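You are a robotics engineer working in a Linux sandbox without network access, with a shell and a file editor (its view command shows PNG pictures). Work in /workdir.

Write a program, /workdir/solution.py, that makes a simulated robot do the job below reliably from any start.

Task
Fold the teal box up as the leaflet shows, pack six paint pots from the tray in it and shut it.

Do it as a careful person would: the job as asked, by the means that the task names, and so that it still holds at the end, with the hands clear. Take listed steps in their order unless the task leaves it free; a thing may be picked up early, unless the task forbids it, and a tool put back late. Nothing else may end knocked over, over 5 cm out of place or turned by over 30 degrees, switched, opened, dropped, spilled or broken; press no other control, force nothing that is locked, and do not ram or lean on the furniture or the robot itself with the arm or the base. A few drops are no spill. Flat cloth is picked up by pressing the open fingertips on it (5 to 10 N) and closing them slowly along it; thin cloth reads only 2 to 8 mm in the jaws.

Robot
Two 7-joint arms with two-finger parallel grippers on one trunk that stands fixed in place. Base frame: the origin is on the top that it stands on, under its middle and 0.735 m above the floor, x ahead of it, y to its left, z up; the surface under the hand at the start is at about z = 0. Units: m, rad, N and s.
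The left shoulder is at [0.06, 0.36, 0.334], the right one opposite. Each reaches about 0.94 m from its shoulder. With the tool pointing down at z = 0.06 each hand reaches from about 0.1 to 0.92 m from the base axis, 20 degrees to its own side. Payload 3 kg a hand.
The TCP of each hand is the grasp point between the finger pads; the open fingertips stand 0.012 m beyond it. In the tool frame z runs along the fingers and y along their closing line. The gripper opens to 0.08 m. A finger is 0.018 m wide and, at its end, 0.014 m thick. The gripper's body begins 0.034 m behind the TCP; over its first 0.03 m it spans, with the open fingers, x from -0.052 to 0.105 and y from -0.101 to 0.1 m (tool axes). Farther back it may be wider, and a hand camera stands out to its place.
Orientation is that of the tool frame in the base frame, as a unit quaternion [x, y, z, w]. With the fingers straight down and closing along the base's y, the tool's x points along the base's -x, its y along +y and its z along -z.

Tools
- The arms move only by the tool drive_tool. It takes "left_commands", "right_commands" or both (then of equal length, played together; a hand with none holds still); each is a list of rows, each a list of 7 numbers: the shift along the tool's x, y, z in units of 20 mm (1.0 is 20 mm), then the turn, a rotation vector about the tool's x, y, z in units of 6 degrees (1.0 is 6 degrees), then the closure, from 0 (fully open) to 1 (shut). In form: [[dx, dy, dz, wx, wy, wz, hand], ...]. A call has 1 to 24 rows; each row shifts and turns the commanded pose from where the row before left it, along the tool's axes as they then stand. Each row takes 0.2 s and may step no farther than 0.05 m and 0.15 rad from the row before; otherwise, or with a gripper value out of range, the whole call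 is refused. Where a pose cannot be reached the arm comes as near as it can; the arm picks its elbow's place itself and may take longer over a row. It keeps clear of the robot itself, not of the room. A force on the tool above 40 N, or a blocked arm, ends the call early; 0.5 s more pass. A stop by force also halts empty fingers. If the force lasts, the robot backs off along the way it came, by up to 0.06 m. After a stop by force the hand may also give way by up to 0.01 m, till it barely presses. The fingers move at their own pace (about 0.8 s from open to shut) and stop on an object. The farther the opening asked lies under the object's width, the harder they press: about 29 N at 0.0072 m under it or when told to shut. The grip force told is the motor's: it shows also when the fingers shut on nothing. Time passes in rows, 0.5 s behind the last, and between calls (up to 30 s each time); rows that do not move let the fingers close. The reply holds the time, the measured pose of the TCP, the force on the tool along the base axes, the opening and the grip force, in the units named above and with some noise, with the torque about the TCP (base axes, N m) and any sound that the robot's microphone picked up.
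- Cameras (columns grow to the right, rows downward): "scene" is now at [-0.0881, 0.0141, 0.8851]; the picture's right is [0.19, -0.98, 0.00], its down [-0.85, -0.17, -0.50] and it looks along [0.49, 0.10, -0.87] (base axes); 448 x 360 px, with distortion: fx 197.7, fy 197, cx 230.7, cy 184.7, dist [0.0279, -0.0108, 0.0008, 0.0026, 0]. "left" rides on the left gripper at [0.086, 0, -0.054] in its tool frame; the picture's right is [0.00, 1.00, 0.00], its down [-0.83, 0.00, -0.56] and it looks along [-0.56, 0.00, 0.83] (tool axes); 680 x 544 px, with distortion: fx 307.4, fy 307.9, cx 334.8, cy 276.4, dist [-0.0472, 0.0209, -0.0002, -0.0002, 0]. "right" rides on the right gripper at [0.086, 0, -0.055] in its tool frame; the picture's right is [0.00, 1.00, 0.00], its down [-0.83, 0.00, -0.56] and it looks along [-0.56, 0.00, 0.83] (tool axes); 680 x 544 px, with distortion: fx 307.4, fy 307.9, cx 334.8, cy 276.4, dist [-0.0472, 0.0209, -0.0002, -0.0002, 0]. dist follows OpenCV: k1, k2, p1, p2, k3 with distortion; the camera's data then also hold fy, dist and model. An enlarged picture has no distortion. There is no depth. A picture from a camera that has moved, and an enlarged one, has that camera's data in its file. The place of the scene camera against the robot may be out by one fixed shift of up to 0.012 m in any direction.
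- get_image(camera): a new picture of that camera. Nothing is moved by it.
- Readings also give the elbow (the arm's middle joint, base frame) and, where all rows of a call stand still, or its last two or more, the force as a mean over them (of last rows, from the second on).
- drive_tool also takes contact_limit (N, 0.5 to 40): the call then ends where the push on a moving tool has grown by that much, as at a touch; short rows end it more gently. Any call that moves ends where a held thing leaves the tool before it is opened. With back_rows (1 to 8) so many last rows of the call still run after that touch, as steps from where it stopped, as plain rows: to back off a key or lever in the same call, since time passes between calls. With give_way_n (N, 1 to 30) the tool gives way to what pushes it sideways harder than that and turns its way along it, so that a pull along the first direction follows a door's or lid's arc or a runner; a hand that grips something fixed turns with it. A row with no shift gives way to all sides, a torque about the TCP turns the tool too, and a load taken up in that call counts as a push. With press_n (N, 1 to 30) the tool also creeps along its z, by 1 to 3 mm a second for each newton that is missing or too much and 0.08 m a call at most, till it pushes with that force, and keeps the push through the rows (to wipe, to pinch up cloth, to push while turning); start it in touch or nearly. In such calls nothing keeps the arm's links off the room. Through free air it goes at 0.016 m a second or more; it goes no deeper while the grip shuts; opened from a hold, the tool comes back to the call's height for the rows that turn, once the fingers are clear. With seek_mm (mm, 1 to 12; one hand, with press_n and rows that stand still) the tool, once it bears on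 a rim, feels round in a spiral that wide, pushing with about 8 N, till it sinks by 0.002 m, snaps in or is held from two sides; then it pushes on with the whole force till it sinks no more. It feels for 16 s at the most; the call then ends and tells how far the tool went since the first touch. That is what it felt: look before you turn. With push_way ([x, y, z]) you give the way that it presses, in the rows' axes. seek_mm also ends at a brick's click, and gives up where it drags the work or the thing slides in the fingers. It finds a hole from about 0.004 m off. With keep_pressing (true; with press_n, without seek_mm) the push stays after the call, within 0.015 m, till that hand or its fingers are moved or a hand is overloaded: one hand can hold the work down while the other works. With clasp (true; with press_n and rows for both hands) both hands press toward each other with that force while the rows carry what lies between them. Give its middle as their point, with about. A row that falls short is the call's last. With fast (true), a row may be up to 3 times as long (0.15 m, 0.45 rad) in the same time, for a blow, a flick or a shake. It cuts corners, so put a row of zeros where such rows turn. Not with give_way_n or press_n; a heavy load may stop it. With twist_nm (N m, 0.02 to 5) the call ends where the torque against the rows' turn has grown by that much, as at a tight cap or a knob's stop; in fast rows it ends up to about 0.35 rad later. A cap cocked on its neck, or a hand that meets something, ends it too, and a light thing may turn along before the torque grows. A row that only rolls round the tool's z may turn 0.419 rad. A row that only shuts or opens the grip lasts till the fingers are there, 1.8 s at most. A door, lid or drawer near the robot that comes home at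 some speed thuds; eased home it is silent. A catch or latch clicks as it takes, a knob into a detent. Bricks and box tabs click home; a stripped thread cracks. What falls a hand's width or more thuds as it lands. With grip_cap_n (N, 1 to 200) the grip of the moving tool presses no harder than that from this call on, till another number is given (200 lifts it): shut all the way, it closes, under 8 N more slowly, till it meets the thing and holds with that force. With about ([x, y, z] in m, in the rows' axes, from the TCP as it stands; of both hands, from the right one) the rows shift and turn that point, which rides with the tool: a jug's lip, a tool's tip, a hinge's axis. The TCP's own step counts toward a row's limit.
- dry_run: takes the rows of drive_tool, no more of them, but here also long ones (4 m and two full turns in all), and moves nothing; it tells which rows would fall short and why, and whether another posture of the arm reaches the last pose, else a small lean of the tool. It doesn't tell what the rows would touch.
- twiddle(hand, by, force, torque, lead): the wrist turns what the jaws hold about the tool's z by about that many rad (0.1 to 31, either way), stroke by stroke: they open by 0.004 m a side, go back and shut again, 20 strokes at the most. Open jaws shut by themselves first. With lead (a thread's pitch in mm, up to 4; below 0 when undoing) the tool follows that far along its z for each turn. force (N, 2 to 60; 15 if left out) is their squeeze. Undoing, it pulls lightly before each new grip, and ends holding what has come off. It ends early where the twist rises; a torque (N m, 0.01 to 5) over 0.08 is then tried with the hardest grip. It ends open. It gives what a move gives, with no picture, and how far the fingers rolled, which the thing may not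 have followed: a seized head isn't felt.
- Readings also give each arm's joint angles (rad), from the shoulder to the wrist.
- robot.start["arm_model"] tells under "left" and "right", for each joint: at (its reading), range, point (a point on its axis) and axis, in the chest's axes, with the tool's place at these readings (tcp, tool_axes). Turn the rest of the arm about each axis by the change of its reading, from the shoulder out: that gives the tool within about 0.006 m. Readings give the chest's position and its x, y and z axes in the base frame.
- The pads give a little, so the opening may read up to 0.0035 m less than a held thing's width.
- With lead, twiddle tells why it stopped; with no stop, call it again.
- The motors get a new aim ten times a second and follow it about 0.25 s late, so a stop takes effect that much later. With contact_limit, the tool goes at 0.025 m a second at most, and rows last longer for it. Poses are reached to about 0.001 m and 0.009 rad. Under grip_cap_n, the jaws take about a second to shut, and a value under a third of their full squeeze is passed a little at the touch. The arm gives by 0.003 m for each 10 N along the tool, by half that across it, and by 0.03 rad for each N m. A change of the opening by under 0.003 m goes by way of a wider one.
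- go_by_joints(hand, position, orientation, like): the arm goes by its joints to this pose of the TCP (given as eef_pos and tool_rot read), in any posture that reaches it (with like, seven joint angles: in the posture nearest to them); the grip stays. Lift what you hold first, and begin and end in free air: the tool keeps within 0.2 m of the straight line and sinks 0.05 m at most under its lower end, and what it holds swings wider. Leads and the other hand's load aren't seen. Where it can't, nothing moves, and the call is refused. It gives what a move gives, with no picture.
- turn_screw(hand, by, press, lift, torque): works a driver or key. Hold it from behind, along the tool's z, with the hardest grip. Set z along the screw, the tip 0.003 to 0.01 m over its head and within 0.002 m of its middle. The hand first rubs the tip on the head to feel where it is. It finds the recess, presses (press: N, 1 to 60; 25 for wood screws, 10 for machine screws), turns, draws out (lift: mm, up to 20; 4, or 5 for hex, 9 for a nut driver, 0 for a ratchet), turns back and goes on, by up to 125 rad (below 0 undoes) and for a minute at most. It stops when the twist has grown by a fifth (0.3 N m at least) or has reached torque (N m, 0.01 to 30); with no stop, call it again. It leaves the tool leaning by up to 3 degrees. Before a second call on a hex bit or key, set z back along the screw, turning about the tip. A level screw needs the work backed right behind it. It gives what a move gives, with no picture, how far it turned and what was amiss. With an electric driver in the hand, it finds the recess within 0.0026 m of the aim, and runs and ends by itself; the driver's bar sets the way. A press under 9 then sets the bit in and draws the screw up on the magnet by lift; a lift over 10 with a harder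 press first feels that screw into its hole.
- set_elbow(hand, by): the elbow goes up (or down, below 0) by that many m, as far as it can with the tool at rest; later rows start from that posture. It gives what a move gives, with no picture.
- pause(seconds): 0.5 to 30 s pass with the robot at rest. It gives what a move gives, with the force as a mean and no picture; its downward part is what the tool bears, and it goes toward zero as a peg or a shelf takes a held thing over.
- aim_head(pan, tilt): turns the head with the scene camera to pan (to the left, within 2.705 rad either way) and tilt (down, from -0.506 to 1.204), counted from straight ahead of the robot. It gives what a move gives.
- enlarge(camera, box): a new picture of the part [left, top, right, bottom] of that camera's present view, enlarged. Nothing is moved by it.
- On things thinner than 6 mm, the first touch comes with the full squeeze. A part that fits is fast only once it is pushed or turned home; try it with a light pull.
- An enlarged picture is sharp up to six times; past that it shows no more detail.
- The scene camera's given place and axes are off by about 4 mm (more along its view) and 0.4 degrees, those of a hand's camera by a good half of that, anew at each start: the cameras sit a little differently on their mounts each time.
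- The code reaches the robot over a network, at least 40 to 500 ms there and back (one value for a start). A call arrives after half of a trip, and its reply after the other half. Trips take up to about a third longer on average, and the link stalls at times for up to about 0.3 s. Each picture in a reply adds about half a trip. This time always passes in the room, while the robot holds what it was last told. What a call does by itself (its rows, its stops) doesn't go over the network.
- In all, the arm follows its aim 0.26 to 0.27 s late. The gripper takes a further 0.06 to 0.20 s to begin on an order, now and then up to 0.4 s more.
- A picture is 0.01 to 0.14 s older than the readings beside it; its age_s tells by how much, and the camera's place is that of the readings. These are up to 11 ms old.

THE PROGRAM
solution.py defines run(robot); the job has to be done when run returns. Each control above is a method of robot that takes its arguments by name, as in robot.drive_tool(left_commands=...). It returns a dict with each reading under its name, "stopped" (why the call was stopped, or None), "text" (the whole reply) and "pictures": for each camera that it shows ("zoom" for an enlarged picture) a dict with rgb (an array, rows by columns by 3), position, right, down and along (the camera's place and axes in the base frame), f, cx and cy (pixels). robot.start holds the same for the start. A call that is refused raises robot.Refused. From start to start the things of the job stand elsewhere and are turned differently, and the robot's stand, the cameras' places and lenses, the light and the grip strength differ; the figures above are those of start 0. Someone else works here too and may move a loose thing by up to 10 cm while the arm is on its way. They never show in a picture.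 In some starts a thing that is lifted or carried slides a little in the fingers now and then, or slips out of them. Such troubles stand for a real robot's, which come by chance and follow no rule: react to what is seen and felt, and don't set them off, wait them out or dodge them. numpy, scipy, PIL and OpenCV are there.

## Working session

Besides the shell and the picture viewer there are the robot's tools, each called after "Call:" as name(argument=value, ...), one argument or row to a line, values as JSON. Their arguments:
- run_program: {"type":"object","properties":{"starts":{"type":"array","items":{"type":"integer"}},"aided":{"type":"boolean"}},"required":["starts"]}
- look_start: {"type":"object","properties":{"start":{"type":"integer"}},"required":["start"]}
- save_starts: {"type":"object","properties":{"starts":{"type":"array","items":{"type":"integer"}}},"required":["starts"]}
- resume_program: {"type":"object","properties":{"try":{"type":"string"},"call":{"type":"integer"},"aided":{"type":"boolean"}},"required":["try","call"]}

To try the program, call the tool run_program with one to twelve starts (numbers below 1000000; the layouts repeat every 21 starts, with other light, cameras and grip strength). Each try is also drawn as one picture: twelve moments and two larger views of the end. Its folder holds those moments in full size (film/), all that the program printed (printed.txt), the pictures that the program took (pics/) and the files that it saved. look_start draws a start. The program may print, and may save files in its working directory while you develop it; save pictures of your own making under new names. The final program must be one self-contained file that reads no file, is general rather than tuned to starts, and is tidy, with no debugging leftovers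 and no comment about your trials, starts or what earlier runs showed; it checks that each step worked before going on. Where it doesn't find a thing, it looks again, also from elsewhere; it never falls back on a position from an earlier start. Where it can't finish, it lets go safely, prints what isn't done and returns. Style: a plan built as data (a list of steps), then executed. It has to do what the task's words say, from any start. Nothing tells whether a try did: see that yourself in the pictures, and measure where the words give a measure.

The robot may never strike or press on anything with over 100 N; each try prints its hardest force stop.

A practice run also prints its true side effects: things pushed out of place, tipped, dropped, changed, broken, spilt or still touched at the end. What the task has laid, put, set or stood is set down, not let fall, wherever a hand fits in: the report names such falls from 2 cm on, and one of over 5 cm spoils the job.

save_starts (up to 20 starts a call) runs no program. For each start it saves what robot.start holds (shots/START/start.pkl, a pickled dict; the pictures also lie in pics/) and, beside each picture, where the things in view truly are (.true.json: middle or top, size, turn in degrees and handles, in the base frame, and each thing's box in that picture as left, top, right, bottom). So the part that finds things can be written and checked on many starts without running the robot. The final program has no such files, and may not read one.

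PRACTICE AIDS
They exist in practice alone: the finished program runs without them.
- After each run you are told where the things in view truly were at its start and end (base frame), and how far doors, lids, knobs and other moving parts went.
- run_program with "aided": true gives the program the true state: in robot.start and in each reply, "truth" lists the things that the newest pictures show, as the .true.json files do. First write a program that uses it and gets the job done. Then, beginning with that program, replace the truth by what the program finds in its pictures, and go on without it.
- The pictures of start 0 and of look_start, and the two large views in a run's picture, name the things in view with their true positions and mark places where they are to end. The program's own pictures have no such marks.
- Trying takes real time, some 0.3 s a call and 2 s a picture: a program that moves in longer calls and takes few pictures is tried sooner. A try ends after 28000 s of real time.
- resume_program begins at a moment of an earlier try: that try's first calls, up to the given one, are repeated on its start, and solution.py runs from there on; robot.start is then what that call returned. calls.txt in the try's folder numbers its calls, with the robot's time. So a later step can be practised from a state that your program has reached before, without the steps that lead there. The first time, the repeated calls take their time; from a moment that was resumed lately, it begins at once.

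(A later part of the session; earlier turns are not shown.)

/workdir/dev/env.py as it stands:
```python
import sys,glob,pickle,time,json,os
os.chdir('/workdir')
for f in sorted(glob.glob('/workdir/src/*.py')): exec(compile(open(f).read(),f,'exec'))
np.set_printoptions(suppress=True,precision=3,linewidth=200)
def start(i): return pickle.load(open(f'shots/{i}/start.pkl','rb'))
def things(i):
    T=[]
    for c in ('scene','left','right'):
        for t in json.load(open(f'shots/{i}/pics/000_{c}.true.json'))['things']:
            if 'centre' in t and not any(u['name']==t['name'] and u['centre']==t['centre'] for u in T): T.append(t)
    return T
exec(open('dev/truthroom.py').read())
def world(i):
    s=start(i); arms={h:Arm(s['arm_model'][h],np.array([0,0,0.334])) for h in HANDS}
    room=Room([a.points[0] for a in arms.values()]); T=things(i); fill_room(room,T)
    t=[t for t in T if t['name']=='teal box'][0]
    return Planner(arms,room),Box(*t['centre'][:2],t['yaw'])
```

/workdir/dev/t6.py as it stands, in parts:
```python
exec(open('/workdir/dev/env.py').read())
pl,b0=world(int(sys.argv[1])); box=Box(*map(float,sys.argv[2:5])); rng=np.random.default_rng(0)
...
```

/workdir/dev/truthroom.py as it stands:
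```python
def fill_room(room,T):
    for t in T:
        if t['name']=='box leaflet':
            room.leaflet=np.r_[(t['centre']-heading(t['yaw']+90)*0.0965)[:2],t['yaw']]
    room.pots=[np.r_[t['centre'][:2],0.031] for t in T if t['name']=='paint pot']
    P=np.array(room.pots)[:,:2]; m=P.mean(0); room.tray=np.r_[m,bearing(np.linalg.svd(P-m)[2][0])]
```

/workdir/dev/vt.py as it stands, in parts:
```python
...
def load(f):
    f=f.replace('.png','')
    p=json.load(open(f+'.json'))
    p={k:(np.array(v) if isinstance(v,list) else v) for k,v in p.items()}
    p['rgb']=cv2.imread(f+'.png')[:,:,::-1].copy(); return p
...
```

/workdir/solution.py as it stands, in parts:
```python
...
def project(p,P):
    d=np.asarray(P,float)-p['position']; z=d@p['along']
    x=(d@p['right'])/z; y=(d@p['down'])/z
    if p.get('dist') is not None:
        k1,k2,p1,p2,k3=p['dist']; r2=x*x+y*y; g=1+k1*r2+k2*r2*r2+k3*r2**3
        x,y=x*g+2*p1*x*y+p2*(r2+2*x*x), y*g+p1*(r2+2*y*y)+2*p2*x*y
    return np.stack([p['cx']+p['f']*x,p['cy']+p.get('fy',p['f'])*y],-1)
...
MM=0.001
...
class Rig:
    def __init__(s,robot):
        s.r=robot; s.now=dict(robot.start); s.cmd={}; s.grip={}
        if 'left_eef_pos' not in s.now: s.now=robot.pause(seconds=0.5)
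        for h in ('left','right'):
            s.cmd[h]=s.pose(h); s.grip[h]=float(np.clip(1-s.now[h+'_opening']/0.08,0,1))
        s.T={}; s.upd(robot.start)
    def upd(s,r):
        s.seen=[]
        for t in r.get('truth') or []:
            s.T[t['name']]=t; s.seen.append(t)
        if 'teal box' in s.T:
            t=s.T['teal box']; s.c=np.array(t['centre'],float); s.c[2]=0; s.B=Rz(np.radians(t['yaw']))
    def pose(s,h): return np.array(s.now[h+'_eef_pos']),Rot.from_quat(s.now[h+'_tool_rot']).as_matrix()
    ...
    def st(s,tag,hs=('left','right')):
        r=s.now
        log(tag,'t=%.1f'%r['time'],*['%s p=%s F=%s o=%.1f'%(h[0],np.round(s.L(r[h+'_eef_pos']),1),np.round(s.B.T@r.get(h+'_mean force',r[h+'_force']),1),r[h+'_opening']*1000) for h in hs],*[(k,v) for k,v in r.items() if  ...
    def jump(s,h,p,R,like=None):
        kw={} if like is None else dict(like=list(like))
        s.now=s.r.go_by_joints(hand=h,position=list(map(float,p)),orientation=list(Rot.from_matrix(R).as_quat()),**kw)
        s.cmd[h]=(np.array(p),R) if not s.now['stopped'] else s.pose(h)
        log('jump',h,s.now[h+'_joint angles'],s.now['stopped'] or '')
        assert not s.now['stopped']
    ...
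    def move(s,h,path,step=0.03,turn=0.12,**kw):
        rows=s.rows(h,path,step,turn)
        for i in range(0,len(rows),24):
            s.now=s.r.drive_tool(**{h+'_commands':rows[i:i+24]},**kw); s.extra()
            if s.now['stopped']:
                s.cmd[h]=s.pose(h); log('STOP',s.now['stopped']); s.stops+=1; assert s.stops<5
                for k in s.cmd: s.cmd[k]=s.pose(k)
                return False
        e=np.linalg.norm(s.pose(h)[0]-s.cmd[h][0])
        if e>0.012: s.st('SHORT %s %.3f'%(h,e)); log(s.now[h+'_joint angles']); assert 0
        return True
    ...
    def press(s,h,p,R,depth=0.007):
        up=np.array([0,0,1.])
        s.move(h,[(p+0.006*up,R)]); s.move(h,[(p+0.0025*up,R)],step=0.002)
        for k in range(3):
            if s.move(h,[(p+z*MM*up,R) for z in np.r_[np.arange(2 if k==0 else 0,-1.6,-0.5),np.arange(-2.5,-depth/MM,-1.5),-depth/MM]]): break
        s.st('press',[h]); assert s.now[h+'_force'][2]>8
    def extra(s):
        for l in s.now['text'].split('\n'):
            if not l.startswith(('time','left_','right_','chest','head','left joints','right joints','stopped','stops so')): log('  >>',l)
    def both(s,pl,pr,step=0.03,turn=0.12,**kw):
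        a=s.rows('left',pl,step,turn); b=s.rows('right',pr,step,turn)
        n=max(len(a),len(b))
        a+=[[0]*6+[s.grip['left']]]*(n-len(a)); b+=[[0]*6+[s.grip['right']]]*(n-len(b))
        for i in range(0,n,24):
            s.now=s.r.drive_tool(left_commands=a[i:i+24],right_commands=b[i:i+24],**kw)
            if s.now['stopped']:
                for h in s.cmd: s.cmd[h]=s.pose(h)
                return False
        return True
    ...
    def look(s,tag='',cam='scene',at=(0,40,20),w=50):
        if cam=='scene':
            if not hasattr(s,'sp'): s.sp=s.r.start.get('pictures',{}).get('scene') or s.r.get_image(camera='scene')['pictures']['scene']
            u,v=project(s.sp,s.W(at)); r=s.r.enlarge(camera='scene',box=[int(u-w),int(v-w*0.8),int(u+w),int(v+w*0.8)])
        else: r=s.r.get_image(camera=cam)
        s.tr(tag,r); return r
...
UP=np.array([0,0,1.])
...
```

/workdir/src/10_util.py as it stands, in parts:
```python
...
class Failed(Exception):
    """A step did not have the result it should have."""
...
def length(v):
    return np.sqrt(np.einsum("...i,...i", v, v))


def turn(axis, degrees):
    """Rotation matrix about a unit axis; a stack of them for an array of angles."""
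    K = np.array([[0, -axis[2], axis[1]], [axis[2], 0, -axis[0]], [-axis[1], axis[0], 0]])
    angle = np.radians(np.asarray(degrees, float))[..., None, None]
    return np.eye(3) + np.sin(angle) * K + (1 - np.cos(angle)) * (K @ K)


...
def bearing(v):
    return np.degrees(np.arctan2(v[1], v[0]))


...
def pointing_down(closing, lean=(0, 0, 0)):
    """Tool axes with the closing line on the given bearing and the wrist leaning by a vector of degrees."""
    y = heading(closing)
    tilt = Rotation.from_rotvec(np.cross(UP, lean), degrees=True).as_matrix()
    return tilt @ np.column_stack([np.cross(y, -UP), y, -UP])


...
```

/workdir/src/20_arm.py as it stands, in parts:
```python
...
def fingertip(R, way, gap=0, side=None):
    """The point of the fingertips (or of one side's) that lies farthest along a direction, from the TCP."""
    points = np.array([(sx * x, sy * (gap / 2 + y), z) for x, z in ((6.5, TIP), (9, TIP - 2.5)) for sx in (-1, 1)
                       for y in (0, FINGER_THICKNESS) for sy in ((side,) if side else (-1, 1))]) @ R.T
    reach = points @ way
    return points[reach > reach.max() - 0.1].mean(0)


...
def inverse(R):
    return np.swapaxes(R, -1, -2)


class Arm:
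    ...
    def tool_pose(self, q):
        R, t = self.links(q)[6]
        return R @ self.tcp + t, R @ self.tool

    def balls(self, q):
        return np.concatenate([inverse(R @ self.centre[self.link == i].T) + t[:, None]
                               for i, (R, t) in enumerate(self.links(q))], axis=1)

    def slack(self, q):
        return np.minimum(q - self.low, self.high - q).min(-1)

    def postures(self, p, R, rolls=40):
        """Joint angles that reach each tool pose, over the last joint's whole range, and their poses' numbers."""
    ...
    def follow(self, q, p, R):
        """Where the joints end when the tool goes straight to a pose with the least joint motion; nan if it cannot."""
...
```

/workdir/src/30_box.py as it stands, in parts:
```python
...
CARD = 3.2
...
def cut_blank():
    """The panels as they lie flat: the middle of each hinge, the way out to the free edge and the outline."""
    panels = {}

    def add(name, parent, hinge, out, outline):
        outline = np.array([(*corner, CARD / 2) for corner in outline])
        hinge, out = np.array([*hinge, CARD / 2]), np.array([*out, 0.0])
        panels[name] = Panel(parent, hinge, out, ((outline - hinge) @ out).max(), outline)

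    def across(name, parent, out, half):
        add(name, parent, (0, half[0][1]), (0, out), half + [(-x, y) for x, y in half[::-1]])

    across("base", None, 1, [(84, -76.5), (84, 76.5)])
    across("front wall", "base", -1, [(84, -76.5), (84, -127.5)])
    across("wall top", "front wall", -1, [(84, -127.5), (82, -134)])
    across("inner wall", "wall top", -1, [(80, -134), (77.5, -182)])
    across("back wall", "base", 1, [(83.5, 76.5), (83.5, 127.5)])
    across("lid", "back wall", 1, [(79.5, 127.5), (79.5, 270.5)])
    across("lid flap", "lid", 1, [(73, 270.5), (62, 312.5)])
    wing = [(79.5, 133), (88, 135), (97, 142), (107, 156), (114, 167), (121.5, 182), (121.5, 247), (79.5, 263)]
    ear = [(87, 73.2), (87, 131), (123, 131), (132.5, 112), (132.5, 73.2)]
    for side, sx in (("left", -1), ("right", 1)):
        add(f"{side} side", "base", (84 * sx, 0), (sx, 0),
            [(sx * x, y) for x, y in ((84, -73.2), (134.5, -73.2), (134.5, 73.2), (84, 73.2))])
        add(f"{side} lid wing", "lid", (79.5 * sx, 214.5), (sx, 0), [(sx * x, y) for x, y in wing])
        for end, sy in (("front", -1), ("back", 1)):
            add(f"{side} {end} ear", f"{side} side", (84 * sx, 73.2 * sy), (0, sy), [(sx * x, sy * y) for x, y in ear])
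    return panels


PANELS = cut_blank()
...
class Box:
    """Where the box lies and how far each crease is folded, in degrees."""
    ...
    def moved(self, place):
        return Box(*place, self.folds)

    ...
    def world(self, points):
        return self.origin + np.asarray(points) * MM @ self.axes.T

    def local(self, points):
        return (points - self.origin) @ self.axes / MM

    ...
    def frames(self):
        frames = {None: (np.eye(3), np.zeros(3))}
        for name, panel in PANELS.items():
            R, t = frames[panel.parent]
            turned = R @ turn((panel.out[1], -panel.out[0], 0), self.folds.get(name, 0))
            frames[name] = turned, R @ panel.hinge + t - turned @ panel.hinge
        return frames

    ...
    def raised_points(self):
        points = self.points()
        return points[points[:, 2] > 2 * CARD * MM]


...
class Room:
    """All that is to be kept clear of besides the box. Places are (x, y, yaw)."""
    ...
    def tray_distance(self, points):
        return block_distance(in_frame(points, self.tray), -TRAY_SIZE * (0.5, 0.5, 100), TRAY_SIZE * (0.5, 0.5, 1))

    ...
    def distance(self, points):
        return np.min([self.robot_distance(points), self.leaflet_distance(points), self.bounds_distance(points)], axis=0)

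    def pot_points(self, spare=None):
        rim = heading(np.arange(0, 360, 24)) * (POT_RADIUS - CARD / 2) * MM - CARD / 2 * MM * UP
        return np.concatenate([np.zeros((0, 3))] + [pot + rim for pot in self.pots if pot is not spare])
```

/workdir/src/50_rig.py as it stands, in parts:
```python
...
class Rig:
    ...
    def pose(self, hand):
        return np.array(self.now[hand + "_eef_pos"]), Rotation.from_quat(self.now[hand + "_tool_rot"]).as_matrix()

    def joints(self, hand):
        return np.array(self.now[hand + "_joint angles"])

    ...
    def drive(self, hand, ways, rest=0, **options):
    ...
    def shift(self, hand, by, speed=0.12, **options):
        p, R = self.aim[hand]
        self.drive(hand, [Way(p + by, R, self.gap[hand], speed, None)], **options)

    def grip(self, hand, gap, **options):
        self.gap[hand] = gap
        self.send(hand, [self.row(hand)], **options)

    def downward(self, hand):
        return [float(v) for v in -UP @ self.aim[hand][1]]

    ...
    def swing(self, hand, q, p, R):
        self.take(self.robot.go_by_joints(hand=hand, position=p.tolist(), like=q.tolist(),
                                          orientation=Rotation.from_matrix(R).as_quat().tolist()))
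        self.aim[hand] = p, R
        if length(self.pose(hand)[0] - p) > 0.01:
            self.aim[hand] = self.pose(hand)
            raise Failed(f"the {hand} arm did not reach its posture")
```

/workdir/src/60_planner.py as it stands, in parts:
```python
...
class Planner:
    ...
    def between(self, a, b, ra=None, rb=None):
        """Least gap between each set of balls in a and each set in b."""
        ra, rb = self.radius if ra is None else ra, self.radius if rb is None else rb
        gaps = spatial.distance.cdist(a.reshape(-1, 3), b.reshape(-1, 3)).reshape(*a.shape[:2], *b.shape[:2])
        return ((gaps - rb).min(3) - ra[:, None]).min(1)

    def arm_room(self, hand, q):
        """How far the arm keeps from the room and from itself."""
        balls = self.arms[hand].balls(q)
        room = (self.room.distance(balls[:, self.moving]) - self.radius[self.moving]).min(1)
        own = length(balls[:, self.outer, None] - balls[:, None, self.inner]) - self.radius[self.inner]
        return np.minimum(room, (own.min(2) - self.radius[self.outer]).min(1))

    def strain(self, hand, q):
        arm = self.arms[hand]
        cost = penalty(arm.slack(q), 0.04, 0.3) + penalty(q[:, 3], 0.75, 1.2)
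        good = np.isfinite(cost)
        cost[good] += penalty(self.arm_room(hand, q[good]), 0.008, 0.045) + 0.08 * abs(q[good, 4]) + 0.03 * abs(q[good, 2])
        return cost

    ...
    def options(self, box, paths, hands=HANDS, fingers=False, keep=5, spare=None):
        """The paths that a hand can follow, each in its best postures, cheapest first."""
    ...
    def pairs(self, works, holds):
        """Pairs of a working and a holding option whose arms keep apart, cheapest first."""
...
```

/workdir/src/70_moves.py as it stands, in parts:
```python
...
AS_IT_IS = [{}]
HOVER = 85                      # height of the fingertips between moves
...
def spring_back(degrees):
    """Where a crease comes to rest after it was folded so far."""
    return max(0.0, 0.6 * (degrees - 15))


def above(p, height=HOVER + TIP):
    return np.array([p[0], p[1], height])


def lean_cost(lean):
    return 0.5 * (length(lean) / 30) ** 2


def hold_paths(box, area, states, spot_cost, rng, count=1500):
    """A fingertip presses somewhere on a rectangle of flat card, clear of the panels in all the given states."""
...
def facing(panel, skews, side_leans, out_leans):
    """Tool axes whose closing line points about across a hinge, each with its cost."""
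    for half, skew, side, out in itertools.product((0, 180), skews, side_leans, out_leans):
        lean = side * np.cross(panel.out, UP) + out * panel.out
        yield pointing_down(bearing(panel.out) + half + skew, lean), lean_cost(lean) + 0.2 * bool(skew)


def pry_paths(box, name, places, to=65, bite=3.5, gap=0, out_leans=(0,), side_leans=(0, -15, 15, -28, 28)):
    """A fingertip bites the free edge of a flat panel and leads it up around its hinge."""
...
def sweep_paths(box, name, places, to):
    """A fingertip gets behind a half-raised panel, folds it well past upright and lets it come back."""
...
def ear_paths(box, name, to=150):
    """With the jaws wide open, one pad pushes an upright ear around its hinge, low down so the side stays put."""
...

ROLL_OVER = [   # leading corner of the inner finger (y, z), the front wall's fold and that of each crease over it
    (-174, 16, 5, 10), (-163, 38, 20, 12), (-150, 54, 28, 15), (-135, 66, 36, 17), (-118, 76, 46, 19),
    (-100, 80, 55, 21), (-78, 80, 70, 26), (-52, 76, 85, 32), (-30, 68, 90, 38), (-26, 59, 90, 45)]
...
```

```bash
cd /workdir && python3 - <<'EOF'
s=open('src/70_moves.py').read()
a=s.index("ROLL_OVER = [")
s=s[:a]+'''ROLL_OVER = [   # pad of the inner finger (y, z), gap between the pads, fold of the front wall and of each crease over it
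    (-188, 16, 0, 5, 10), (-177, 38, 0, 20, 12), (-164, 54, 0, 28, 15), (-149, 68, 0, 36, 17), (-140, 76, 0, 42, 18),
    (-112, 78, 56, 55, 21), (-92, 80, 56, 70, 26), (-66, 76, 56, 85, 32), (-44, 68, 56, 90, 38), (-40, 59, 56, 90, 45)]
ROLL_DOWN = [(-40, 40, 56), (-48, 38, 56), (-40, 38, 39), (-40, 28, 39), (-45, 27, 39), (-50, 27, 29), (-50, 14, 29),
             (-59, 13, 29)]


def rolled(wall, top):
    return {"front wall": wall, "wall top": top, "inner wall": top}


def roll_paths(box):
    """One finger pushes the front up and the inner wall over and down, while the other backs the front wall."""
    paths = []
    for (R, cost), x in itertools.product(facing(PANELS["front wall"], (0,), (0, -12, 12), (0,)), (-45, -20, 0, 20, 45)):
        def at(y, z, gap, **more):
            return box.way(np.array([x, y - gap / 2, z]) - TIP * R[:, 2], R, gap, **more)

        down = [at(-206, z, 0, folds=AS_IT_IS) for z in (HOVER, 6)]
        over = [at(y, z, gap, speed=0.04, folds=None if i % 3 else [rolled(wall, top)])
                for i, (y, z, gap, wall, top) in enumerate(ROLL_OVER)]
        tuck = [at(*step, speed=0.02) for step in ROLL_DOWN]
        y, z, gap = ROLL_DOWN[-1]
        paths.append(Path([down, over, tuck, [at(y, z, gap, folds=[rolled(90, 90)]), at(y, HOVER, gap)]], cost))
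    return paths


def drag_paths(boxes, rng, count=500):
    """Both open fingertips press on flat card and take it through a series of places.

    The table rubs at the corners of the panel pressed on, so the card turns along best under tips near those.
    """
    first, last = boxes[0], boxes[-1]
    flat = [PANELS[name].outline[:, :2] for name, (R, _) in first.frames().items() if R[2, 2] > 0.999 and len(PANELS[name].outline) == 4]
    low, high = np.array([np.sort(outline, axis=0)[1:3] for outline in flat]).swapaxes(0, 1)
    twist, paths = np.radians(abs(last.place[2] - first.place[2])), []
    while len(paths) < count:
        R, p = pointing_down(rng.uniform(0, 360)), np.append(rng.uniform(low.min(0), high.max(0)), CARD)
        tips = p + np.outer((-1, 1), R[:, 1]) * (WIDE_OPEN + FINGER_THICKNESS) / 2
        inside = np.minimum(tips[:, None, :2] - low, high - tips[:, None, :2]).min(2)
        if inside.max(1).min() < 12:
            continue
        on = inside.argmax(1)
        spread = ((tips[:, :2] - low[on]) * (high[on] - tips[:, :2])).sum(1) * twist ** 2
        slip = np.mean(spread / (spread + (length(last.world(tips) - first.world(tips)) / MM) ** 2 + 1))
        lean = rng.choice((0, 0, -20, 20))
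        R = R @ turn(Y, lean)
        p = p - fingertip(R, -UP)
        down = [first.way(above(p), R, WIDE_OPEN, folds=AS_IT_IS), first.way(p + 10 * UP, R, WIDE_OPEN),
                first.way(p + 3 * UP, R, WIDE_OPEN, 0.02, AS_IT_IS)]
        paths.append(Path([down, [box.way(p, R, WIDE_OPEN, 0.014, AS_IT_IS) for box in boxes[1:]]], 5 * slip + lean_cost(lean * X)))
    return paths
'''
open('src/70_moves.py','w').write(s)
s=open('src/30_box.py').read()
s=s.replace('''    def pot_points(self''','''    def card_distance(self, points):
        return np.minimum(self.distance(points), self.tray_distance(points))

    def slide(self, box, goal, count=12):
        """Places by which the box gets to a goal on the table, on a short way that keeps off the things around."""
        points, scale = box.local(box.points())[::3] * MM, np.array([1, 1, 0.003])

        def places(inner):
            return np.vstack([box.place, inner.reshape(-1, 3) / scale, goal])

        def faults(inner):
            all_places = places(inner)
            cloud = points @ inverse(turn(UP, all_places[:, 2])) + (all_places * (1, 1, 0))[:, None]
            crowding = length(np.maximum(0.014 - self.card_distance(cloud), 0))
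            return np.append(np.diff(all_places * scale, axis=0), 2 * crowding)

        straight = np.linspace(box.place, goal, count + 1)[1:-1] * scale
        return places(optimize.least_squares(faults, straight.ravel(), x_scale=0.01, max_nfev=25).x)

    def pot_points(self''')
open('src/30_box.py','w').write(s)
EOF
cat > src/80_job.py <<'EOF'


# ---------------------------------------------------------------- the job

PARKED = {"left": (0.40, 0.47, 0.31), "right": (0.38, -0.42, 0.31)}
HOLD_FORCE, DRAG_FORCE = 20, 15
BASE_AREA, FLAT_AREA = ((-68, -60), (68, 62)), ((-66, -170), (66, 258))


class Job:
    def __init__(self, robot):
        self.rig = Rig(robot)
        chest = np.array(robot.start["chest position"])
        self.arms = {hand: Arm(robot.start["arm_model"][hand], chest) for hand in HANDS}
        self.room = Room([arm.points[0] for arm in self.arms.values()])
        self.planner = Planner(self.arms, self.room)
        self.rng = np.random.default_rng(0)
        self.box, self.holding = None, None

    # ------------------------------------------------------------ getting the arms about

    def obstacles(self):
        return np.vstack([self.box.raised_points(), self.room.pot_points()])

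    def parked(self, hand):
        q = self.arms[hand].postures(np.array([PARKED[hand]]), pointing_down(90)[None])[0]
        return q[np.argmin(abs(q[:, [0, 2, 4]]).sum(1))]

    def routes(self, legs):
        """Routes for a series of (hand, joints, gap), one arm moving at a time; None if one of them is blocked."""
        q, found = {hand: self.rig.joints(hand) for hand in HANDS}, []
        for hand, goal, gap in legs:
            route = self.planner.route(hand, q[hand], goal, q[OTHER[hand]], self.obstacles(), max(gap, self.rig.gap[hand]))
            if route is None:
                return None
            found += [(hand, via) for via in route if length(goal - q[hand]) > 0.02]
            q[hand] = goal
        return found

    def travel(self, legs):
        """Bring one arm or both to their postures, with the other out of the way first if need be."""
        asides = [[]] + [[(hand, self.parked(hand), 0)] for hand in HANDS if not self.holding]
        for aside, order in itertools.product(asides, itertools.permutations(legs)):
            moves = self.routes(aside + list(order))
            if moves is not None:
                for hand, q in moves:
                    p, R = self.arms[hand].tool_pose(q[None])
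                    self.rig.swing(hand, q, p[0], R[0])
                return True
        return False

    def begin(self, *options):
        if not self.travel([(option.hand, option.q[0], option.path.legs[0][0].gap) for option in options]):
            return False
        for option in options:
            gap = option.path.legs[0][0].gap
            if gap != self.rig.gap[option.hand]:
                self.rig.grip(option.hand, gap)
        return True

    def let_go(self):
        if self.holding:
            hand, self.holding = self.holding.hand, None
            self.rig.aim[hand] = self.rig.pose(hand)
            self.rig.shift(hand, HOVER * MM * UP)

    def one_handed(self, paths, **choices):
        self.let_go()
        for option in self.planner.options(self.box, paths, **choices)[:12]:
            if self.begin(option):
                return option.hand, option.path.legs
        raise Failed("out of both arms' reach")

    def two_handed(self, paths, area, states, spot_cost=lambda spot: 0):
        """Have one hand hold the card down within an area and the other stand at the start of one of the paths."""
        works = self.planner.options(self.box, paths)
        self.let_go()
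        holds = self.planner.options(self.box, hold_paths(self.box, area, states, spot_cost, self.rng),
                                     {OTHER[work.hand] for work in works}, fingers=True, keep=2)
        for _, work, hold in self.planner.pairs(works, holds)[:6]:
            if self.begin(hold, work):
                self.rig.drive(hold.hand, hold.path.legs[0], rest=1)
                self.holding = hold
                self.rig.press(hold.hand, HOLD_FORCE)
                return work.hand, work.path.legs
        raise Failed("no room for both hands")

    # ------------------------------------------------------------ steps

    def drag(self, goal):
        for _ in range(8):
            miss = self.box.moved(goal).points() - self.box.points()
            if length(miss).max() < 0.015:
                return
            places = self.room.slide(self.box, goal)
            boxes = [self.box.moved(place) for place in places]
            gone = np.cumsum([length(b.points() - a.points()).max() for a, b in zip(boxes, boxes[1:])])
            boxes = boxes[:1 + np.searchsorted(gone, 1.1 * gone[-1] / np.ceil(gone[-1] / 0.17))]
            hand, (down, along) = self.one_handed(drag_paths(boxes, self.rng), fingers=True, keep=2)
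            self.rig.drive(hand, down, rest=1)
            self.rig.press(hand, DRAG_FORCE)
            self.rig.drive(hand, along, press_n=DRAG_FORCE, push_way=self.rig.downward(hand))
            self.rig.shift(hand, HOVER * MM * UP)
            self.look()

    def skim(self, hand, ways):
        """Go down to just over the table, and correct the height by what the arm reads."""
        self.rig.drive(hand, ways, rest=1)
        for _ in range(3):
            miss = ways[-1].p[2] - self.rig.pose(hand)[0][2]
            if abs(miss) < 0.3 * MM:
                break
            self.rig.shift(hand, 0.8 * miss * UP, rest=1)

    def pry(self, name, places, area, **more):
        hand, (down, low, bite, lift, leave) = self.two_handed(pry_paths(self.box, name, places, **more), area, [{name: 35}, {name: 65}])
        self.rig.drive(hand, down, rest=1)
        self.skim(hand, low)
        self.rig.drive(hand, bite, rest=2)
        for i in range(0,9,3):
            self.rig.drive(hand, lift[i:i+3], rest=1); self.look()
        self.rig.drive(hand, leave)
        self.look()

    def sweep(self, name, places, area, to, times):
        states = [{name: a} for a in np.linspace(self.box.folds[name], to, 6)]
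        hand, (down, fold, back, leave) = self.two_handed(sweep_paths(self.box, name, places, to), area, states)
        self.rig.drive(hand, down + fold, rest=2); self.look()
        for _ in range(times - 1):
            self.rig.drive(hand, back + back[::-1] + fold[-2:], rest=2); self.look()
        self.rig.drive(hand, back + leave)
        self.box.folds[name] = spring_back(to)
        self.look()

    def ear(self, name):
        states = [{name: a} for a in range(0, 151, 30)]
        hand, (down, fold, back, leave) = self.two_handed(ear_paths(self.box, name), FLAT_AREA, states)
        self.rig.drive(hand, down)
        for i in range(0,15,5):
            self.rig.drive(hand, fold[i:i+5], rest=1); self.look()
        self.rig.drive(hand, back + leave)
        self.box.folds[name] = spring_back(150)
        self.look()

    def roll(self):
        hand, (down, over, tuck, leave) = self.two_handed(roll_paths(self.box), ((-65, -10), (65, 45)), [rolled(90, 45), rolled(90, 90)])
        self.rig.drive(hand, down)
        for i in range(0,10,2):
            self.rig.drive(hand, over[i:i+2], rest=1); self.look()
        for way in tuck:
            self.rig.drive(hand, [way], rest=1); self.look()
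        self.rig.grip(hand, 6); self.look()
        self.rig.grip(hand, leave[0].gap)
        self.rig.drive(hand, leave)
        self.box.folds.update(rolled(90, 90))
        self.look()
EOF
cat > dev/harness.py <<'EOF'


# ---- dev harness
import pickle,os,time,traceback
np.set_printoptions(suppress=True,precision=3,linewidth=200)
_LOG=None
def log(*a):
    global _LOG
    if _LOG is None: _LOG=open('log.txt','w')
    print(*a,file=_LOG,flush=True)
SHORT={n:''.join(w[0] for w in n.split()).upper() for n in PANELS}; SHORT.update({'lid':'LID','lid flap':'FLAP'})
class Spy:
    def __init__(s,robot,start): s.r=robot; s.start=start; s.Refused=robot.Refused; s.n=N0; s.job=None
    def __getattr__(s,name):
        def call(**kw):
            s.n+=1; r=getattr(s.r,name)(**kw); j=s.job
            if name in('drive_tool','go_by_joints') and j and j.box:
                h=kw.get('hand') or ('left' if 'left_commands' in kw else 'right'); B=j.box.axes
                f=lambda h:np.round(np.array(r.get(h+'_mean force',r[h+'_force']))@B,1)
                ex=[l for l in r['text'].split('\n') if not l.startswith(('time','left_','right_','chest','head','left joints','right joints','stops so'))]
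                if name=='go_by_joints': log('%d t%.0f %s swing dq=%.2f'%(s.n,r['time'],h[0],abs(np.array(r[h+'_joint angles'])-kw['like']).max()),*ex)
                else: log('%d t%.0f %s'%(s.n,r['time'],h[0]),np.round(j.box.local(np.array(r[h+'_eef_pos'])),1),'F',f(h),'o%.0f'%(r[h+'_opening']*1000),'h%.0f'%f(OTHER[h])[2],*ex)
            return r
        return call
def project_(p,P):
    d=np.asarray(P,float)-p['position']; z=d@p['along']
    return np.array([p['cx']+p['f']*(d@p['right'])/z,p['cy']+p['f']*(d@p['down'])/z])
class TruthJob(Job):
    def __init__(s,robot):
        st=dict(robot.start)
        if 'arm_model' not in st: st['arm_model']=MODEL
        if 'left_eef_pos' not in st: st.update(robot.pause(seconds=0.5))
        s.spy=Spy(robot,st); super().__init__(s.spy); s.spy.job=s
        s.box=None
        if STATE: s.box=Box(*STATE['place'],STATE['folds']); s.room.leaflet=np.array(STATE['leaflet']); s.room.tray=np.array(STATE['tray']); s.room.pots=[np.array(p) for p in STATE['pots']]; s.sp=s.spy.get_image(camera='scene')['pictures']['scene']
        else: fill_room(s.room,st['truth']); s.eat(st); s.sp=st['pictures']['scene']
    def eat(s,r):
        out=[]
        for t in r.get('truth') or []:
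            if t['name']=='teal box': s.box=Box(*t['centre'][:2],t['yaw'],s.box.folds if s.box else {}); out.append('@%s%s'%(s.box.place,' tilt%d'%t['tilt'] if t['tilt'] else ''))
        for t in r.get('truth') or []:
            if t['name'][9:] in PANELS and 'now' in t:
                n=t['name'][9:]; a=t['now'] if abs(t['now'])>1.5 else 0
                if abs(a-s.shown.get(n,0))>1.2: out.append('%s=%.0f'%(SHORT[n],a)); s.shown[n]=a
                s.box.folds[n]=a
        log('    T',*out)
    shown={}
    def look(s,*a,at=(0,30,20),w=45):
        u,v=project_(s.sp,s.box.world(at)); s.eat(s.spy.enlarge(camera='scene',box=[int(u-w),int(v-w*0.8),int(u+w),int(v+w*0.8)]))
    def begin(s,*options):
        for o in options:
            w=o.path.legs[1][0]; R=s.box.axes.T@w.R
            log('  opt %s c%.2f p%s cam%.0f lean%s gap%d'%(o.hand[0],o.cost,np.round(s.box.local(w.p)[:2]),bearing(R[:,0]),np.round(np.degrees(-R[:2,2])),w.gap))
        return super().begin(*options)
    def mark(s,tag):
        log('==',tag,'call',s.spy.n)
        with open('states.txt','a') as f: print(repr((s.spy.n,dict(place=s.box.place.tolist(),folds={k:float(v) for k,v in s.box.folds.items()},leaflet=s.room.leaflet.tolist(),tray=s.room.tray.tolist(),pots=[p.tolist() for p in s.room.pots]))),file=f)
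    def rise(s):
        for h in HANDS:
            p,R=s.rig.aim[h]
            if p[2]<0.31: s.rig.shift(h,(0.31-p[2])*UP)
        s.park()
    def park(s): s.let_go(); assert s.travel([(h,s.parked(h),0) for h in HANDS])
def run(robot):
    try: main(TruthJob(robot))
    except Exception: log(traceback.format_exc()[-500:])
EOF
cat > dev/mk.py <<'EOF'
# usage: mk.py exp.py [runprefix call]
import sys,glob,pickle,os
os.chdir('/workdir')
s=''.join(open(f).read() for f in sorted(glob.glob('src/*.py')))
state=None; n0=0
if len(sys.argv)>2:
    n0=int(sys.argv[3]); S=dict(eval(l) for l in open(glob.glob('runs/'+sys.argv[2]+'*')[0]+'/states.txt')); state=S[min(S,key=lambda k:abs(k-n0))]
s+='\nMODEL=%r\nSTATE=%r\nN0=%d\n'%(pickle.load(open('shots/0/start.pkl','rb'))['arm_model'],state,n0)
s+=open('dev/truthroom.py').read()+open('dev/harness.py').read()+open(sys.argv[1]).read()
open('solution.py','w').write(s)
EOF
cat > dev/lg.sh <<'EOF'
#!/bin/bash
cd /workdir; d=$(ls -d runs/${1}* | tail -1); echo $d $(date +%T); cat $d/log.txt | grep -v 'swing dq=0.0[0-3]$' | grep -v '^ *[~^]*$' | grep -v '^ *T$' | sed "s/  */ /g; s/\[ /[/g; s/ \]/]/g; s/'//g; s/\. / /g; s/\.\]/]/g" | cut -c1-260
EOF
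cat > dev/x.py <<'EOF'
def main(j):
    j.rise(); j.drag((0.30,0.19,-15)); j.park(); j.look(); j.mark('dragged')
    j.pry('left side',(-55,-25,0,25,55),BASE_AREA,side_leans=(0,)); j.let_go(); j.mark('pried')
    j.pry('right side',(-55,-25,0,25,55),BASE_AREA,side_leans=(0,),gap=80,out_leans=(3.5,)); j.let_go(); j.mark('pried')
EOF
python3 dev/mk.py dev/x.py
```

```text
(no output)
```

Call:
run_program(
  starts=[11],
  aided=true,
)

```text
start 11: the program ran to its end; ended at 5 s after 3 calls; force stops 0; side effects: none; picture: runs/023_start11/film.png
truly, at the start (base frame, m): teal box middle [0.196, 0.149, 0.002], turned -61.0 degrees; paint pot middle [0.165, -0.119, 0.018], turned -57.0 degrees; teal box inside top [0.197, 0.15, 0.003], turned -61.0 degrees; paint pot middle [0.257, -0.151, 0.018], turned -55.0 degrees; paint pot middle [0.101, -0.149, 0.018], turned -85.0 degrees; paint pot middle [0.13, -0.21, 0.018], turned -71.0 degrees; paint pot middle [0.193, -0.181, 0.018], turned -83.0 degrees; paint pot middle [0.228, -0.09, 0.018], turned -69.0 degrees; folded blue t-shirt middle [0.326, -0.467, 0.031], turned -89.0 degrees; folded green t-shirt middle [0.328, -0.463, 0.01], turned -91.0 degrees; box leaflet middle [0.641, 0.166, 0.133], turned -101.0 degrees; teal box right lid wing middle [0.421, 0.161, 0.002], turned to 0.0 degrees (shut 90.0, open 0.0); teal box right back ear middle [0.338, 0.103, 0.002], turned to 0.0 degrees (shut 90.0, open 0.0)
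truly, at the end (base frame, m): teal box middle [0.196, 0.149, 0.002], turned -61.0 degrees; paint pot middle [0.165, -0.119, 0.018], turned -57.0 degrees; teal box inside top [0.197, 0.15, 0.003], turned -61.0 degrees; paint pot middle [0.257, -0.151, 0.018], turned -55.0 degrees; paint pot middle [0.101, -0.149, 0.018], turned -85.0 degrees; paint pot middle [0.13, -0.21, 0.018], turned -71.0 degrees; paint pot middle [0.193, -0.181, 0.018], turned -83.0 degrees; paint pot middle [0.228, -0.09, 0.018], turned -69.0 degrees; folded blue t-shirt middle [0.326, -0.467, 0.031], turned -89.0 degrees; folded green t-shirt middle [0.328, -0.463, 0.01], turned -91.0 degrees; teal box left lid wing middle [0.325, 0.334, 0.002], turned to 0.0 degrees (shut 90.0, open 0.0); teal box lid flap middle [0.451, 0.291, 0.002], turned to 0.0 degrees (shut 90.0, open 0.0); teal box lid middle [0.37, 0.246, 0.002], turned to 0.0 degrees (shut 90.0, open 0.0); teal box left back ear middle [0.232, 0.295, 0.002], turned to 0.0 degrees (shut 90.0, open 0.0); teal box back wall middle [0.285, 0.199, 0.002], turned to -0.0 degrees (shut 90.0, open 0.0); teal box right lid wing middle [0.421, 0.161, 0.002], turned to 0.0 degrees (shut 90.0, open 0.0)
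truly, parts that move: teal box right lid wing turns from 90 (shut) to 0 (open) degrees: 0 at the start, 0 to 0 on the way, 0 at the end; teal box right back ear turns from 90 (shut) to 0 (open) degrees: 0 at the start, 0 to 0 on the way, 0 at the end; teal box left lid wing turns from 90 (shut) to 0 (open) degrees: 0 at the start, 0 to 0 on the way, 0 at the end; teal box lid flap turns from 90 (shut) to 0 (open) degrees: 0 at the start, 0 to 0 on the way, 0 at the end; teal box lid turns from 90 (shut) to 0 (open) degrees: 0 at the start, 0 to 0 on the way, 0 at the end; teal box left back ear turns from 90 (shut) to 0 (open) degrees: 0 at the start, 0 to 0 on the way, 0 at the end; teal box back wall turns from 90 (shut) to 0 (open) degrees: -0 at the start, -0 to -0 on the way, -0 at the end
```

```bash
cd /workdir && dev/lg.sh
```

```text
runs/023_start11 16:46:43
 T @[0.196 0.149 -61]
1 t1 r [689.3 -91.4 310.1] F [0.8 -0.3 0.9] o80 h-0
e 881, in drag
 hand, (down, along) = self.one_handed(drag_paths(boxes, self.rng), fingers=True, keep=2)
 File "solution.py", line 764, in drag_paths
 flat = [PANELS[name].outline[:, :2] for name, (R, _) in first.frames().items() if R[2, 2] > 0.999 and len(PANELS[name].outline) == 4]
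KeyError: None
```

```bash
cd /workdir && python3 - <<'EOF'
s=open('src/30_box.py').read()
s=s.replace('''        frames = {None: (np.eye(3), np.zeros(3))}
''','''        frames = {}
''').replace("R, t = frames[panel.parent]","R, t = frames.get(panel.parent, (np.eye(3), np.zeros(3)))")
open('src/30_box.py','w').write(s)
s=open('src/80_job.py').read()
s=s.replace('''            self.rig.shift(hand, HOVER * MM * UP)
            self.look()
''','''            self.rig.shift(hand, HOVER * MM * UP)
            self.box = boxes[-1]
            self.look()
''').replace('''        self.rig.drive(hand, leave)
        self.look()

    def sweep''','''        self.rig.drive(hand, leave)
        self.box.folds[name] = spring_back(65)
        self.look()

    def sweep''')
open('src/80_job.py','w').write(s)
EOF
cat > dev/mock.py <<'EOF'
exec(open('/workdir/dev/env.py').read())
class Fake:
    class Refused(Exception): pass
    def __init__(s,i):
        s.start=start(i); s.arms={h:Arm(s.start['arm_model'][h],np.array([0,0,0.334])) for h in HANDS}
        s.q={h:np.array(s.start[h+'_joint angles']) for h in HANDS}; s.o={h:0.08 for h in HANDS}; s.t=0; s.n=0
        s.aim={h:[a[0] for a in s.arms[h].tool_pose(s.q[h][None])] for h in HANDS}
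    def reply(s):
        r=dict(stopped=None,text='',time=s.t); s.n+=1
        for h in HANDS:
            p,R=s.aim[h]; r.update({h+'_eef_pos':p,h+'_tool_rot':Rotation.from_matrix(R).as_quat(),h+'_joint angles':s.q[h],h+'_opening':s.o[h],h+'_force':[0,0,0]})
        return r
    def drive_tool(s,**kw):
        for h in HANDS:
            rows=kw.get(h+'_commands',[]); assert len(rows)<=24
            for i,r in enumerate(rows):
                p,R=s.aim[h]; assert length(np.array(r[:3]))<=2.5 and length(np.array(r[3:6]))<1.43
                s.aim[h]=p,R=p+R@r[:3]*0.02,R@Rotation.from_rotvec(np.array(r[3:6])*6,degrees=True).as_matrix(); s.o[h]=0.08*(1-r[6]); s.t+=0.2
                if i%3==2 or i==len(rows)-1:
                    s.q[h]=s.arms[h].follow(s.q[h][None],p[None],R[None])[0]; assert s.arms[h].slack(s.q[h])>-0.02,(h,s.q[h])
        s.t+=0.8; return s.reply()
    def go_by_joints(s,hand,position,orientation,like):
        s.t+=1.3+abs(s.q[hand]-like).max(); s.q[hand]=np.array(like); s.aim[hand]=np.array(position),Rotation.from_quat(orientation).as_matrix(); return s.reply()
class MockJob(Job):
    quiet=False
    def __init__(s,i):
        s.fake=Fake(i); super().__init__(s.fake); T=things(i); fill_room(s.room,T); t=[t for t in T if t['name']=='teal box'][0]; s.box=Box(*t['centre'][:2],t['yaw']); s.t0=time.time()
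    def look(s,*a,**k): pass
    def mark(s,tag): print('==',tag,'t=%.0f calls %d cpu %.0f'%(s.fake.t,s.fake.n,time.time()-s.t0),s.box.place,flush=True)
    def begin(s,*options):
        out=[]
        for o in options:
            w=o.path.legs[1][0]; R=s.box.axes.T@w.R
            out.append(' %s c%.2f p%s cam%.0f lean%s gap%d'%(o.hand[0],o.cost,np.round(s.box.local(w.p)[:2]),bearing(R[:,0]),np.round(np.degrees(-R[:2,2])),w.gap))
        ok=super().begin(*options)
        if not s.quiet: print(*out,'' if ok else 'NO ROUTE')
        return ok
    def rise(s):
        for h in HANDS:
            p,R=s.rig.aim[h]
            if p[2]<0.31: s.rig.shift(h,(0.31-p[2])*UP)
        s.park()
    def park(s): s.let_go(); assert s.travel([(h,s.parked(h),0) for h in HANDS])
log=print
if __name__=='__main__' and len(sys.argv)>2:
    exec(open(sys.argv[1]).read()); j=MockJob(int(sys.argv[2]))
    if len(sys.argv)>3:
        S=dict(eval(l) for l in open(glob.glob('runs/'+sys.argv[3]+'*')[0]+'/states.txt')); st=S[min(S,key=lambda k:abs(k-int(sys.argv[4])))]
        j.rise(); j.box=Box(*st['place'],st['folds']); j.room.pots=[np.array(p) for p in st['pots']]
    main(j)
EOF
python3 dev/mock.py dev/x.py 11 && python3 dev/mk.py dev/x.py
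```

```text
 r c0.28 p[110.   3.] cam-8 lean[-0. -0.] gap80 
 r c0.32 p[113.  16.] cam-171 lean[-0. -0.] gap80 
== dragged t=43 calls 16 cpu 3 [  0.3    0.19 -15.  ]
 l c0.22 p[66. 33.] cam67 lean[ 2. 10.] gap0  r c0.10 p[-156.  -55.] cam-90 lean[-0. -0.] gap0 
== pried t=71 calls 31 cpu 5 [  0.3    0.19 -15.  ]
 r c0.01 p[-43. -57.] cam-132 lean[0. 1.] gap0  l c0.15 p[102.  55.] cam90 lean[ 3. -0.] gap80 
== pried t=97 calls 46 cpu 7 [  0.3    0.19 -15.  ]
```

Call:
run_program(
  starts=[11],
  aided=true,
)

```text
start 11: the program ran to its end; ended at 104 s after 49 calls; force stops 0; side effects: none; picture: runs/024_start11/film.png
truly, at the start (base frame, m): teal box middle [0.196, 0.149, 0.002], turned -61.0 degrees; paint pot middle [0.165, -0.119, 0.018], turned -57.0 degrees; teal box inside top [0.197, 0.15, 0.003], turned -61.0 degrees; paint pot middle [0.257, -0.151, 0.018], turned -55.0 degrees; paint pot middle [0.101, -0.149, 0.018], turned -85.0 degrees; paint pot middle [0.13, -0.21, 0.018], turned -71.0 degrees; paint pot middle [0.193, -0.181, 0.018], turned -83.0 degrees; paint pot middle [0.228, -0.09, 0.018], turned -69.0 degrees; folded blue t-shirt middle [0.326, -0.467, 0.031], turned -89.0 degrees; folded green t-shirt middle [0.328, -0.463, 0.01], turned -91.0 degrees; box leaflet middle [0.641, 0.166, 0.133], turned -101.0 degrees; teal box right lid wing middle [0.421, 0.161, 0.002], turned to 0.0 degrees (shut 90.0, open 0.0); teal box right back ear middle [0.338, 0.103, 0.002], turned to 0.0 degrees (shut 90.0, open 0.0)
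truly, at the end (base frame, m): teal box middle [0.303, 0.188, 0.002], turned -14.0 degrees; paint pot middle [0.165, -0.119, 0.018], turned -57.0 degrees; teal box inside top [0.304, 0.189, 0.003], turned -14.0 degrees; paint pot middle [0.257, -0.151, 0.018], turned -55.0 degrees; paint pot middle [0.101, -0.149, 0.018], turned -85.0 degrees; paint pot middle [0.13, -0.21, 0.018], turned -71.0 degrees; paint pot middle [0.193, -0.181, 0.018], turned -83.0 degrees; paint pot middle [0.228, -0.09, 0.018], turned -69.0 degrees; teal box left front ear middle [0.172, 0.115, 0.006], turned to -0.0 degrees (shut 90.0, open 0.0); teal box left side middle [0.197, 0.214, 0.007], turned to 11.2 degrees (shut 90.0, open 0.0); teal box right side middle [0.409, 0.161, 0.002], turned to 1.3 degrees (shut 90.0, open 0.0); teal box right back ear middle [0.434, 0.259, 0.002], turned to 0.4 degrees (shut 90.0, open 0.0); teal box back wall middle [0.328, 0.287, 0.002], turned to 0.2 degrees (shut 90.0, open 0.0); teal box front wall middle [0.278, 0.088, 0.002], turned to 0.0 degrees (shut 90.0, open 0.0); teal box right front ear middle [0.384, 0.061, 0.003], turned to 1.0 degrees (shut 90.0, open 0.0); teal box left back ear middle [0.223, 0.313, 0.006], turned to 0.0 degrees (shut 90.0, open 0.0)
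truly, parts that move: teal box right lid wing turns from 90 (shut) to 0 (open) degrees: 0 at the start, 0 to 0.5 on the way, 0.5 at the end; teal box right back ear turns from 90 (shut) to 0 (open) degrees: 0 at the start, 0 to 0.4 on the way, 0.4 at the end; teal box left lid wing turns from 90 (shut) to 0 (open) degrees: 0 at the start, 0 to 0.2 on the way, 0.2 at the end; teal box lid flap turns from 90 (shut) to 0 (open) degrees: 0 at the start, 0 to 0 on the way, 0 at the end; teal box lid turns from 90 (shut) to 0 (open) degrees: 0 at the start, 0 to 0 on the way, 0 at the end; teal box left back ear turns from 90 (shut) to 0 (open) degrees: 0 at the start, 0 to 0 on the way, 0 at the end; teal box back wall turns from 90 (shut) to 0 (open) degrees: -0 at the start, -0.1 to 1.1 on the way, 0.2 at the end; teal box right side turns from 90 (shut) to 0 (open) degrees: -0 at the start, -0.1 to 3.2 on the way, 1.3 at the end
```

```bash
cd /workdir && dev/lg.sh
```

```text
runs/024_start11 16:54:07
 T @[0.196 0.149 -61]
1 t1 r [689.3 -91.4 310.1] F [0.8 -0.3 0.9] o80 h-0
 opt r c0.28 p[110 3] cam-8 lean[-0 -0] gap80
4 t9 r swing dq=0.05
5 t11 r [108.1 -13.9 18.2] F [-0.6 -0.3 0.1] o80 h0
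6 t13 r [107.8 -13.7 15.1] F [2.8 -3.9 14] o80 h-0
7 t18 r [110.9 50.6 14.9] F [0.3 -5.9 16.4] o80 h-0
8 t21 r [110.4 86.3 15.2] F [0.2 -5.5 14.9] o80 h1
9 t23 r [111.7 84.3 93.2] F [-0 0.4 -0.3] o80 h0
 T @[0.244 0.172 -43]
 opt r c0.39 p[113 17] cam-170 lean[-0 -0] gap80
12 t31 r [110.6 7.5 18.3] F [0.9 -0.1 0] o80 h1
13 t33 r [110.5 8.5 15] F [0.6 -4.8 13] o80 h-0
14 t38 r [118.4 60.7 15] F [-0.6 -6.3 15.9] o80 h0
15 t43 r [121.6 111.3 14.9] F [-0.1 -6.6 16.4] o80 h0
16 t44 r [122.2 111.1 93.2] F [-0.9 -0.3 0.1] o80 h-0
 T @[0.3 0.19 -19]
 opt l c0.49 p[4 274] cam-122 lean[-0 -0] gap80
18 t49 l swing dq=0.09
19 t51 l swing dq=0.04
20 t53 l [5.7 274.2 18.5] F [-0.7 -0.5 -0.5] o80 h0
21 t54 l [5.8 274 15.1] F [-2.4 0.1 12.4] o80 h0
22 t58 l [-11.4 273.7 15.3] F [6.1 -0.8 14.4] o80 h0
23 t59 l [-14.6 273.3 95.1] F [0.7 -0.6 0.2] o80 h0
 T @[0.3 0.189 -15]
25 t62 l swing dq=0.06
 T @[0.3 0.189 -15]
== dragged call 28
 opt l c0.14 p[59 48] cam176 lean[11 2] gap0
 opt r c0.12 p[-156 -55] cam90 lean[-0 -0] gap0
29 t73 l swing dq=0.08
33 t82 l [59 48 101.8] F [-0.1 0.2 -0.2] o0 h-0
34 t83 r [-155.2 -55.2 97.3] F [-0.1 0.1 0.2] o0 h-0
35 t85 l [59.2 48 20.1] F [0.7 -0 0.1] o0 h-1
36 t87 l [59.4 47.6 16.4] F [-5.6 1.3 17.2] o0 h0
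37 t89 r [-154.8 -54.3 15.1] F [-0.6 0.3 -0.6] o0 h21
38 t90 r [-154.9 -55.1 13] F [-0.2 0.7 -0.7] o0 h21
39 t92 r [-146.6 -56.3 12.4] F [-4.7 -1.6 0.3] o0 h19
40 t94 r [-144.2 -57.5 29.3] F [-4.8 -3 -1.5] o0 h20
 T @[0.302 0.188 -15] tilt2 LS=9 RS=2
42 t96 r [-139.6 -56.9 44] F [-9 -4.9 -0.7] o0 h19
 T @[0.304 0.188 -14] tilt3 LS=25
44 t98 r [-124.4 -52.4 55.9] F [-0.4 0.7 0.1] o0 h20
 T @[0.304 0.187 -14] LS=11
46 t99 r [-144.5 -52.6 95.8] F [-0.1 -0.3 0] o0 h21
 T @[0.304 0.187 -14]
48 t101 l [58.1 47.1 94.1] F [-0.6 0.2 -0.9] o0 h-0
== pried call 48
 opt r c0.02 p[-62 -49] cam-101 lean[-1 -6] gap0
 opt l c0.13 p[102 55] cam90 lean[3 -0] gap80
ation.from_matrix(R).as_quat().tolist()))
 File "solution.py", line 966, in call
 s.n+=1; r=getattr(s.r,name)(**kw); j=s.job
Refused: it found no way there; nothing moved
```

```bash
cd /workdir && python3 - <<'EOF'
s=open('dev/harness.py').read()
s=s.replace('''            s.n+=1; r=getattr(s.r,name)(**kw); j=s.job
''','''            s.n+=1; j=s.job
            try: r=getattr(s.r,name)(**kw)
            except s.Refused as e:
                pickle.dump((s.n,name,kw,str(e)),open('rec.pkl','ab')); log(s.n,'REFUSED',name,e); raise
            pickle.dump((s.n,name,kw,{k:v for k,v in r.items() if k!='pictures'}),open('rec.pkl','ab'))
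''').replace("log('==',tag,'call',s.spy.n)","log('==',tag,'call',s.spy.n,'real %.0f cpu %.0f'%(time.time()-T0,time.process_time()))").replace("_LOG=None\n","_LOG=None; T0=time.time()\n",1)
open('dev/harness.py','w').write(s)
EOF
sed -i "s/dq=0.0\[0-3\]/dq=0.0[0-9]/" dev/lg.sh
cat > dev/x.py <<'EOF'
def main(j):
    pl=j.planner; A=j.arms['right']; rng=np.random.default_rng(1)
    other=j.arms['left'].balls(j.rig.joints('left')[None]); n=0
    while n<16:
        p=j.box.world([rng.uniform(-150,100),rng.uniform(-180,0),rng.uniform(95,140)]); R=pointing_down(rng.uniform(0,360))
        q=A.postures(p[None],R[None])[0]
        if not len(q): continue
        q=q[np.argmin(pl.strain('right',q))]; q0=j.rig.joints('right'); Q=np.linspace(q0,q,40)
        c=pl.between(A.balls(Q),other)[:,0]; r=pl.arm_room('right',Q); P=A.tool_pose(Q)[0]
        if not -0.005<c.min()<0.06 or r.min()<0.02 or P[:,2].min()<0.07: continue
        n+=1
        try: j.rig.swing('right',q,p,R); res='ok'
        except j.spy.Refused as e: res='no'
        log(res,'start %.0f min %.0f end %.0f room %.0f'%(c[0]*1e3,c.min()*1e3,c[-1]*1e3,r.min()*1e3),'dq %.1f'%abs(q-q0).max(),'t',j.rig.now['time'])
    j.mark('end')
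EOF
python3 dev/mk.py dev/x.py 024 48
```

```text
(no output)
```

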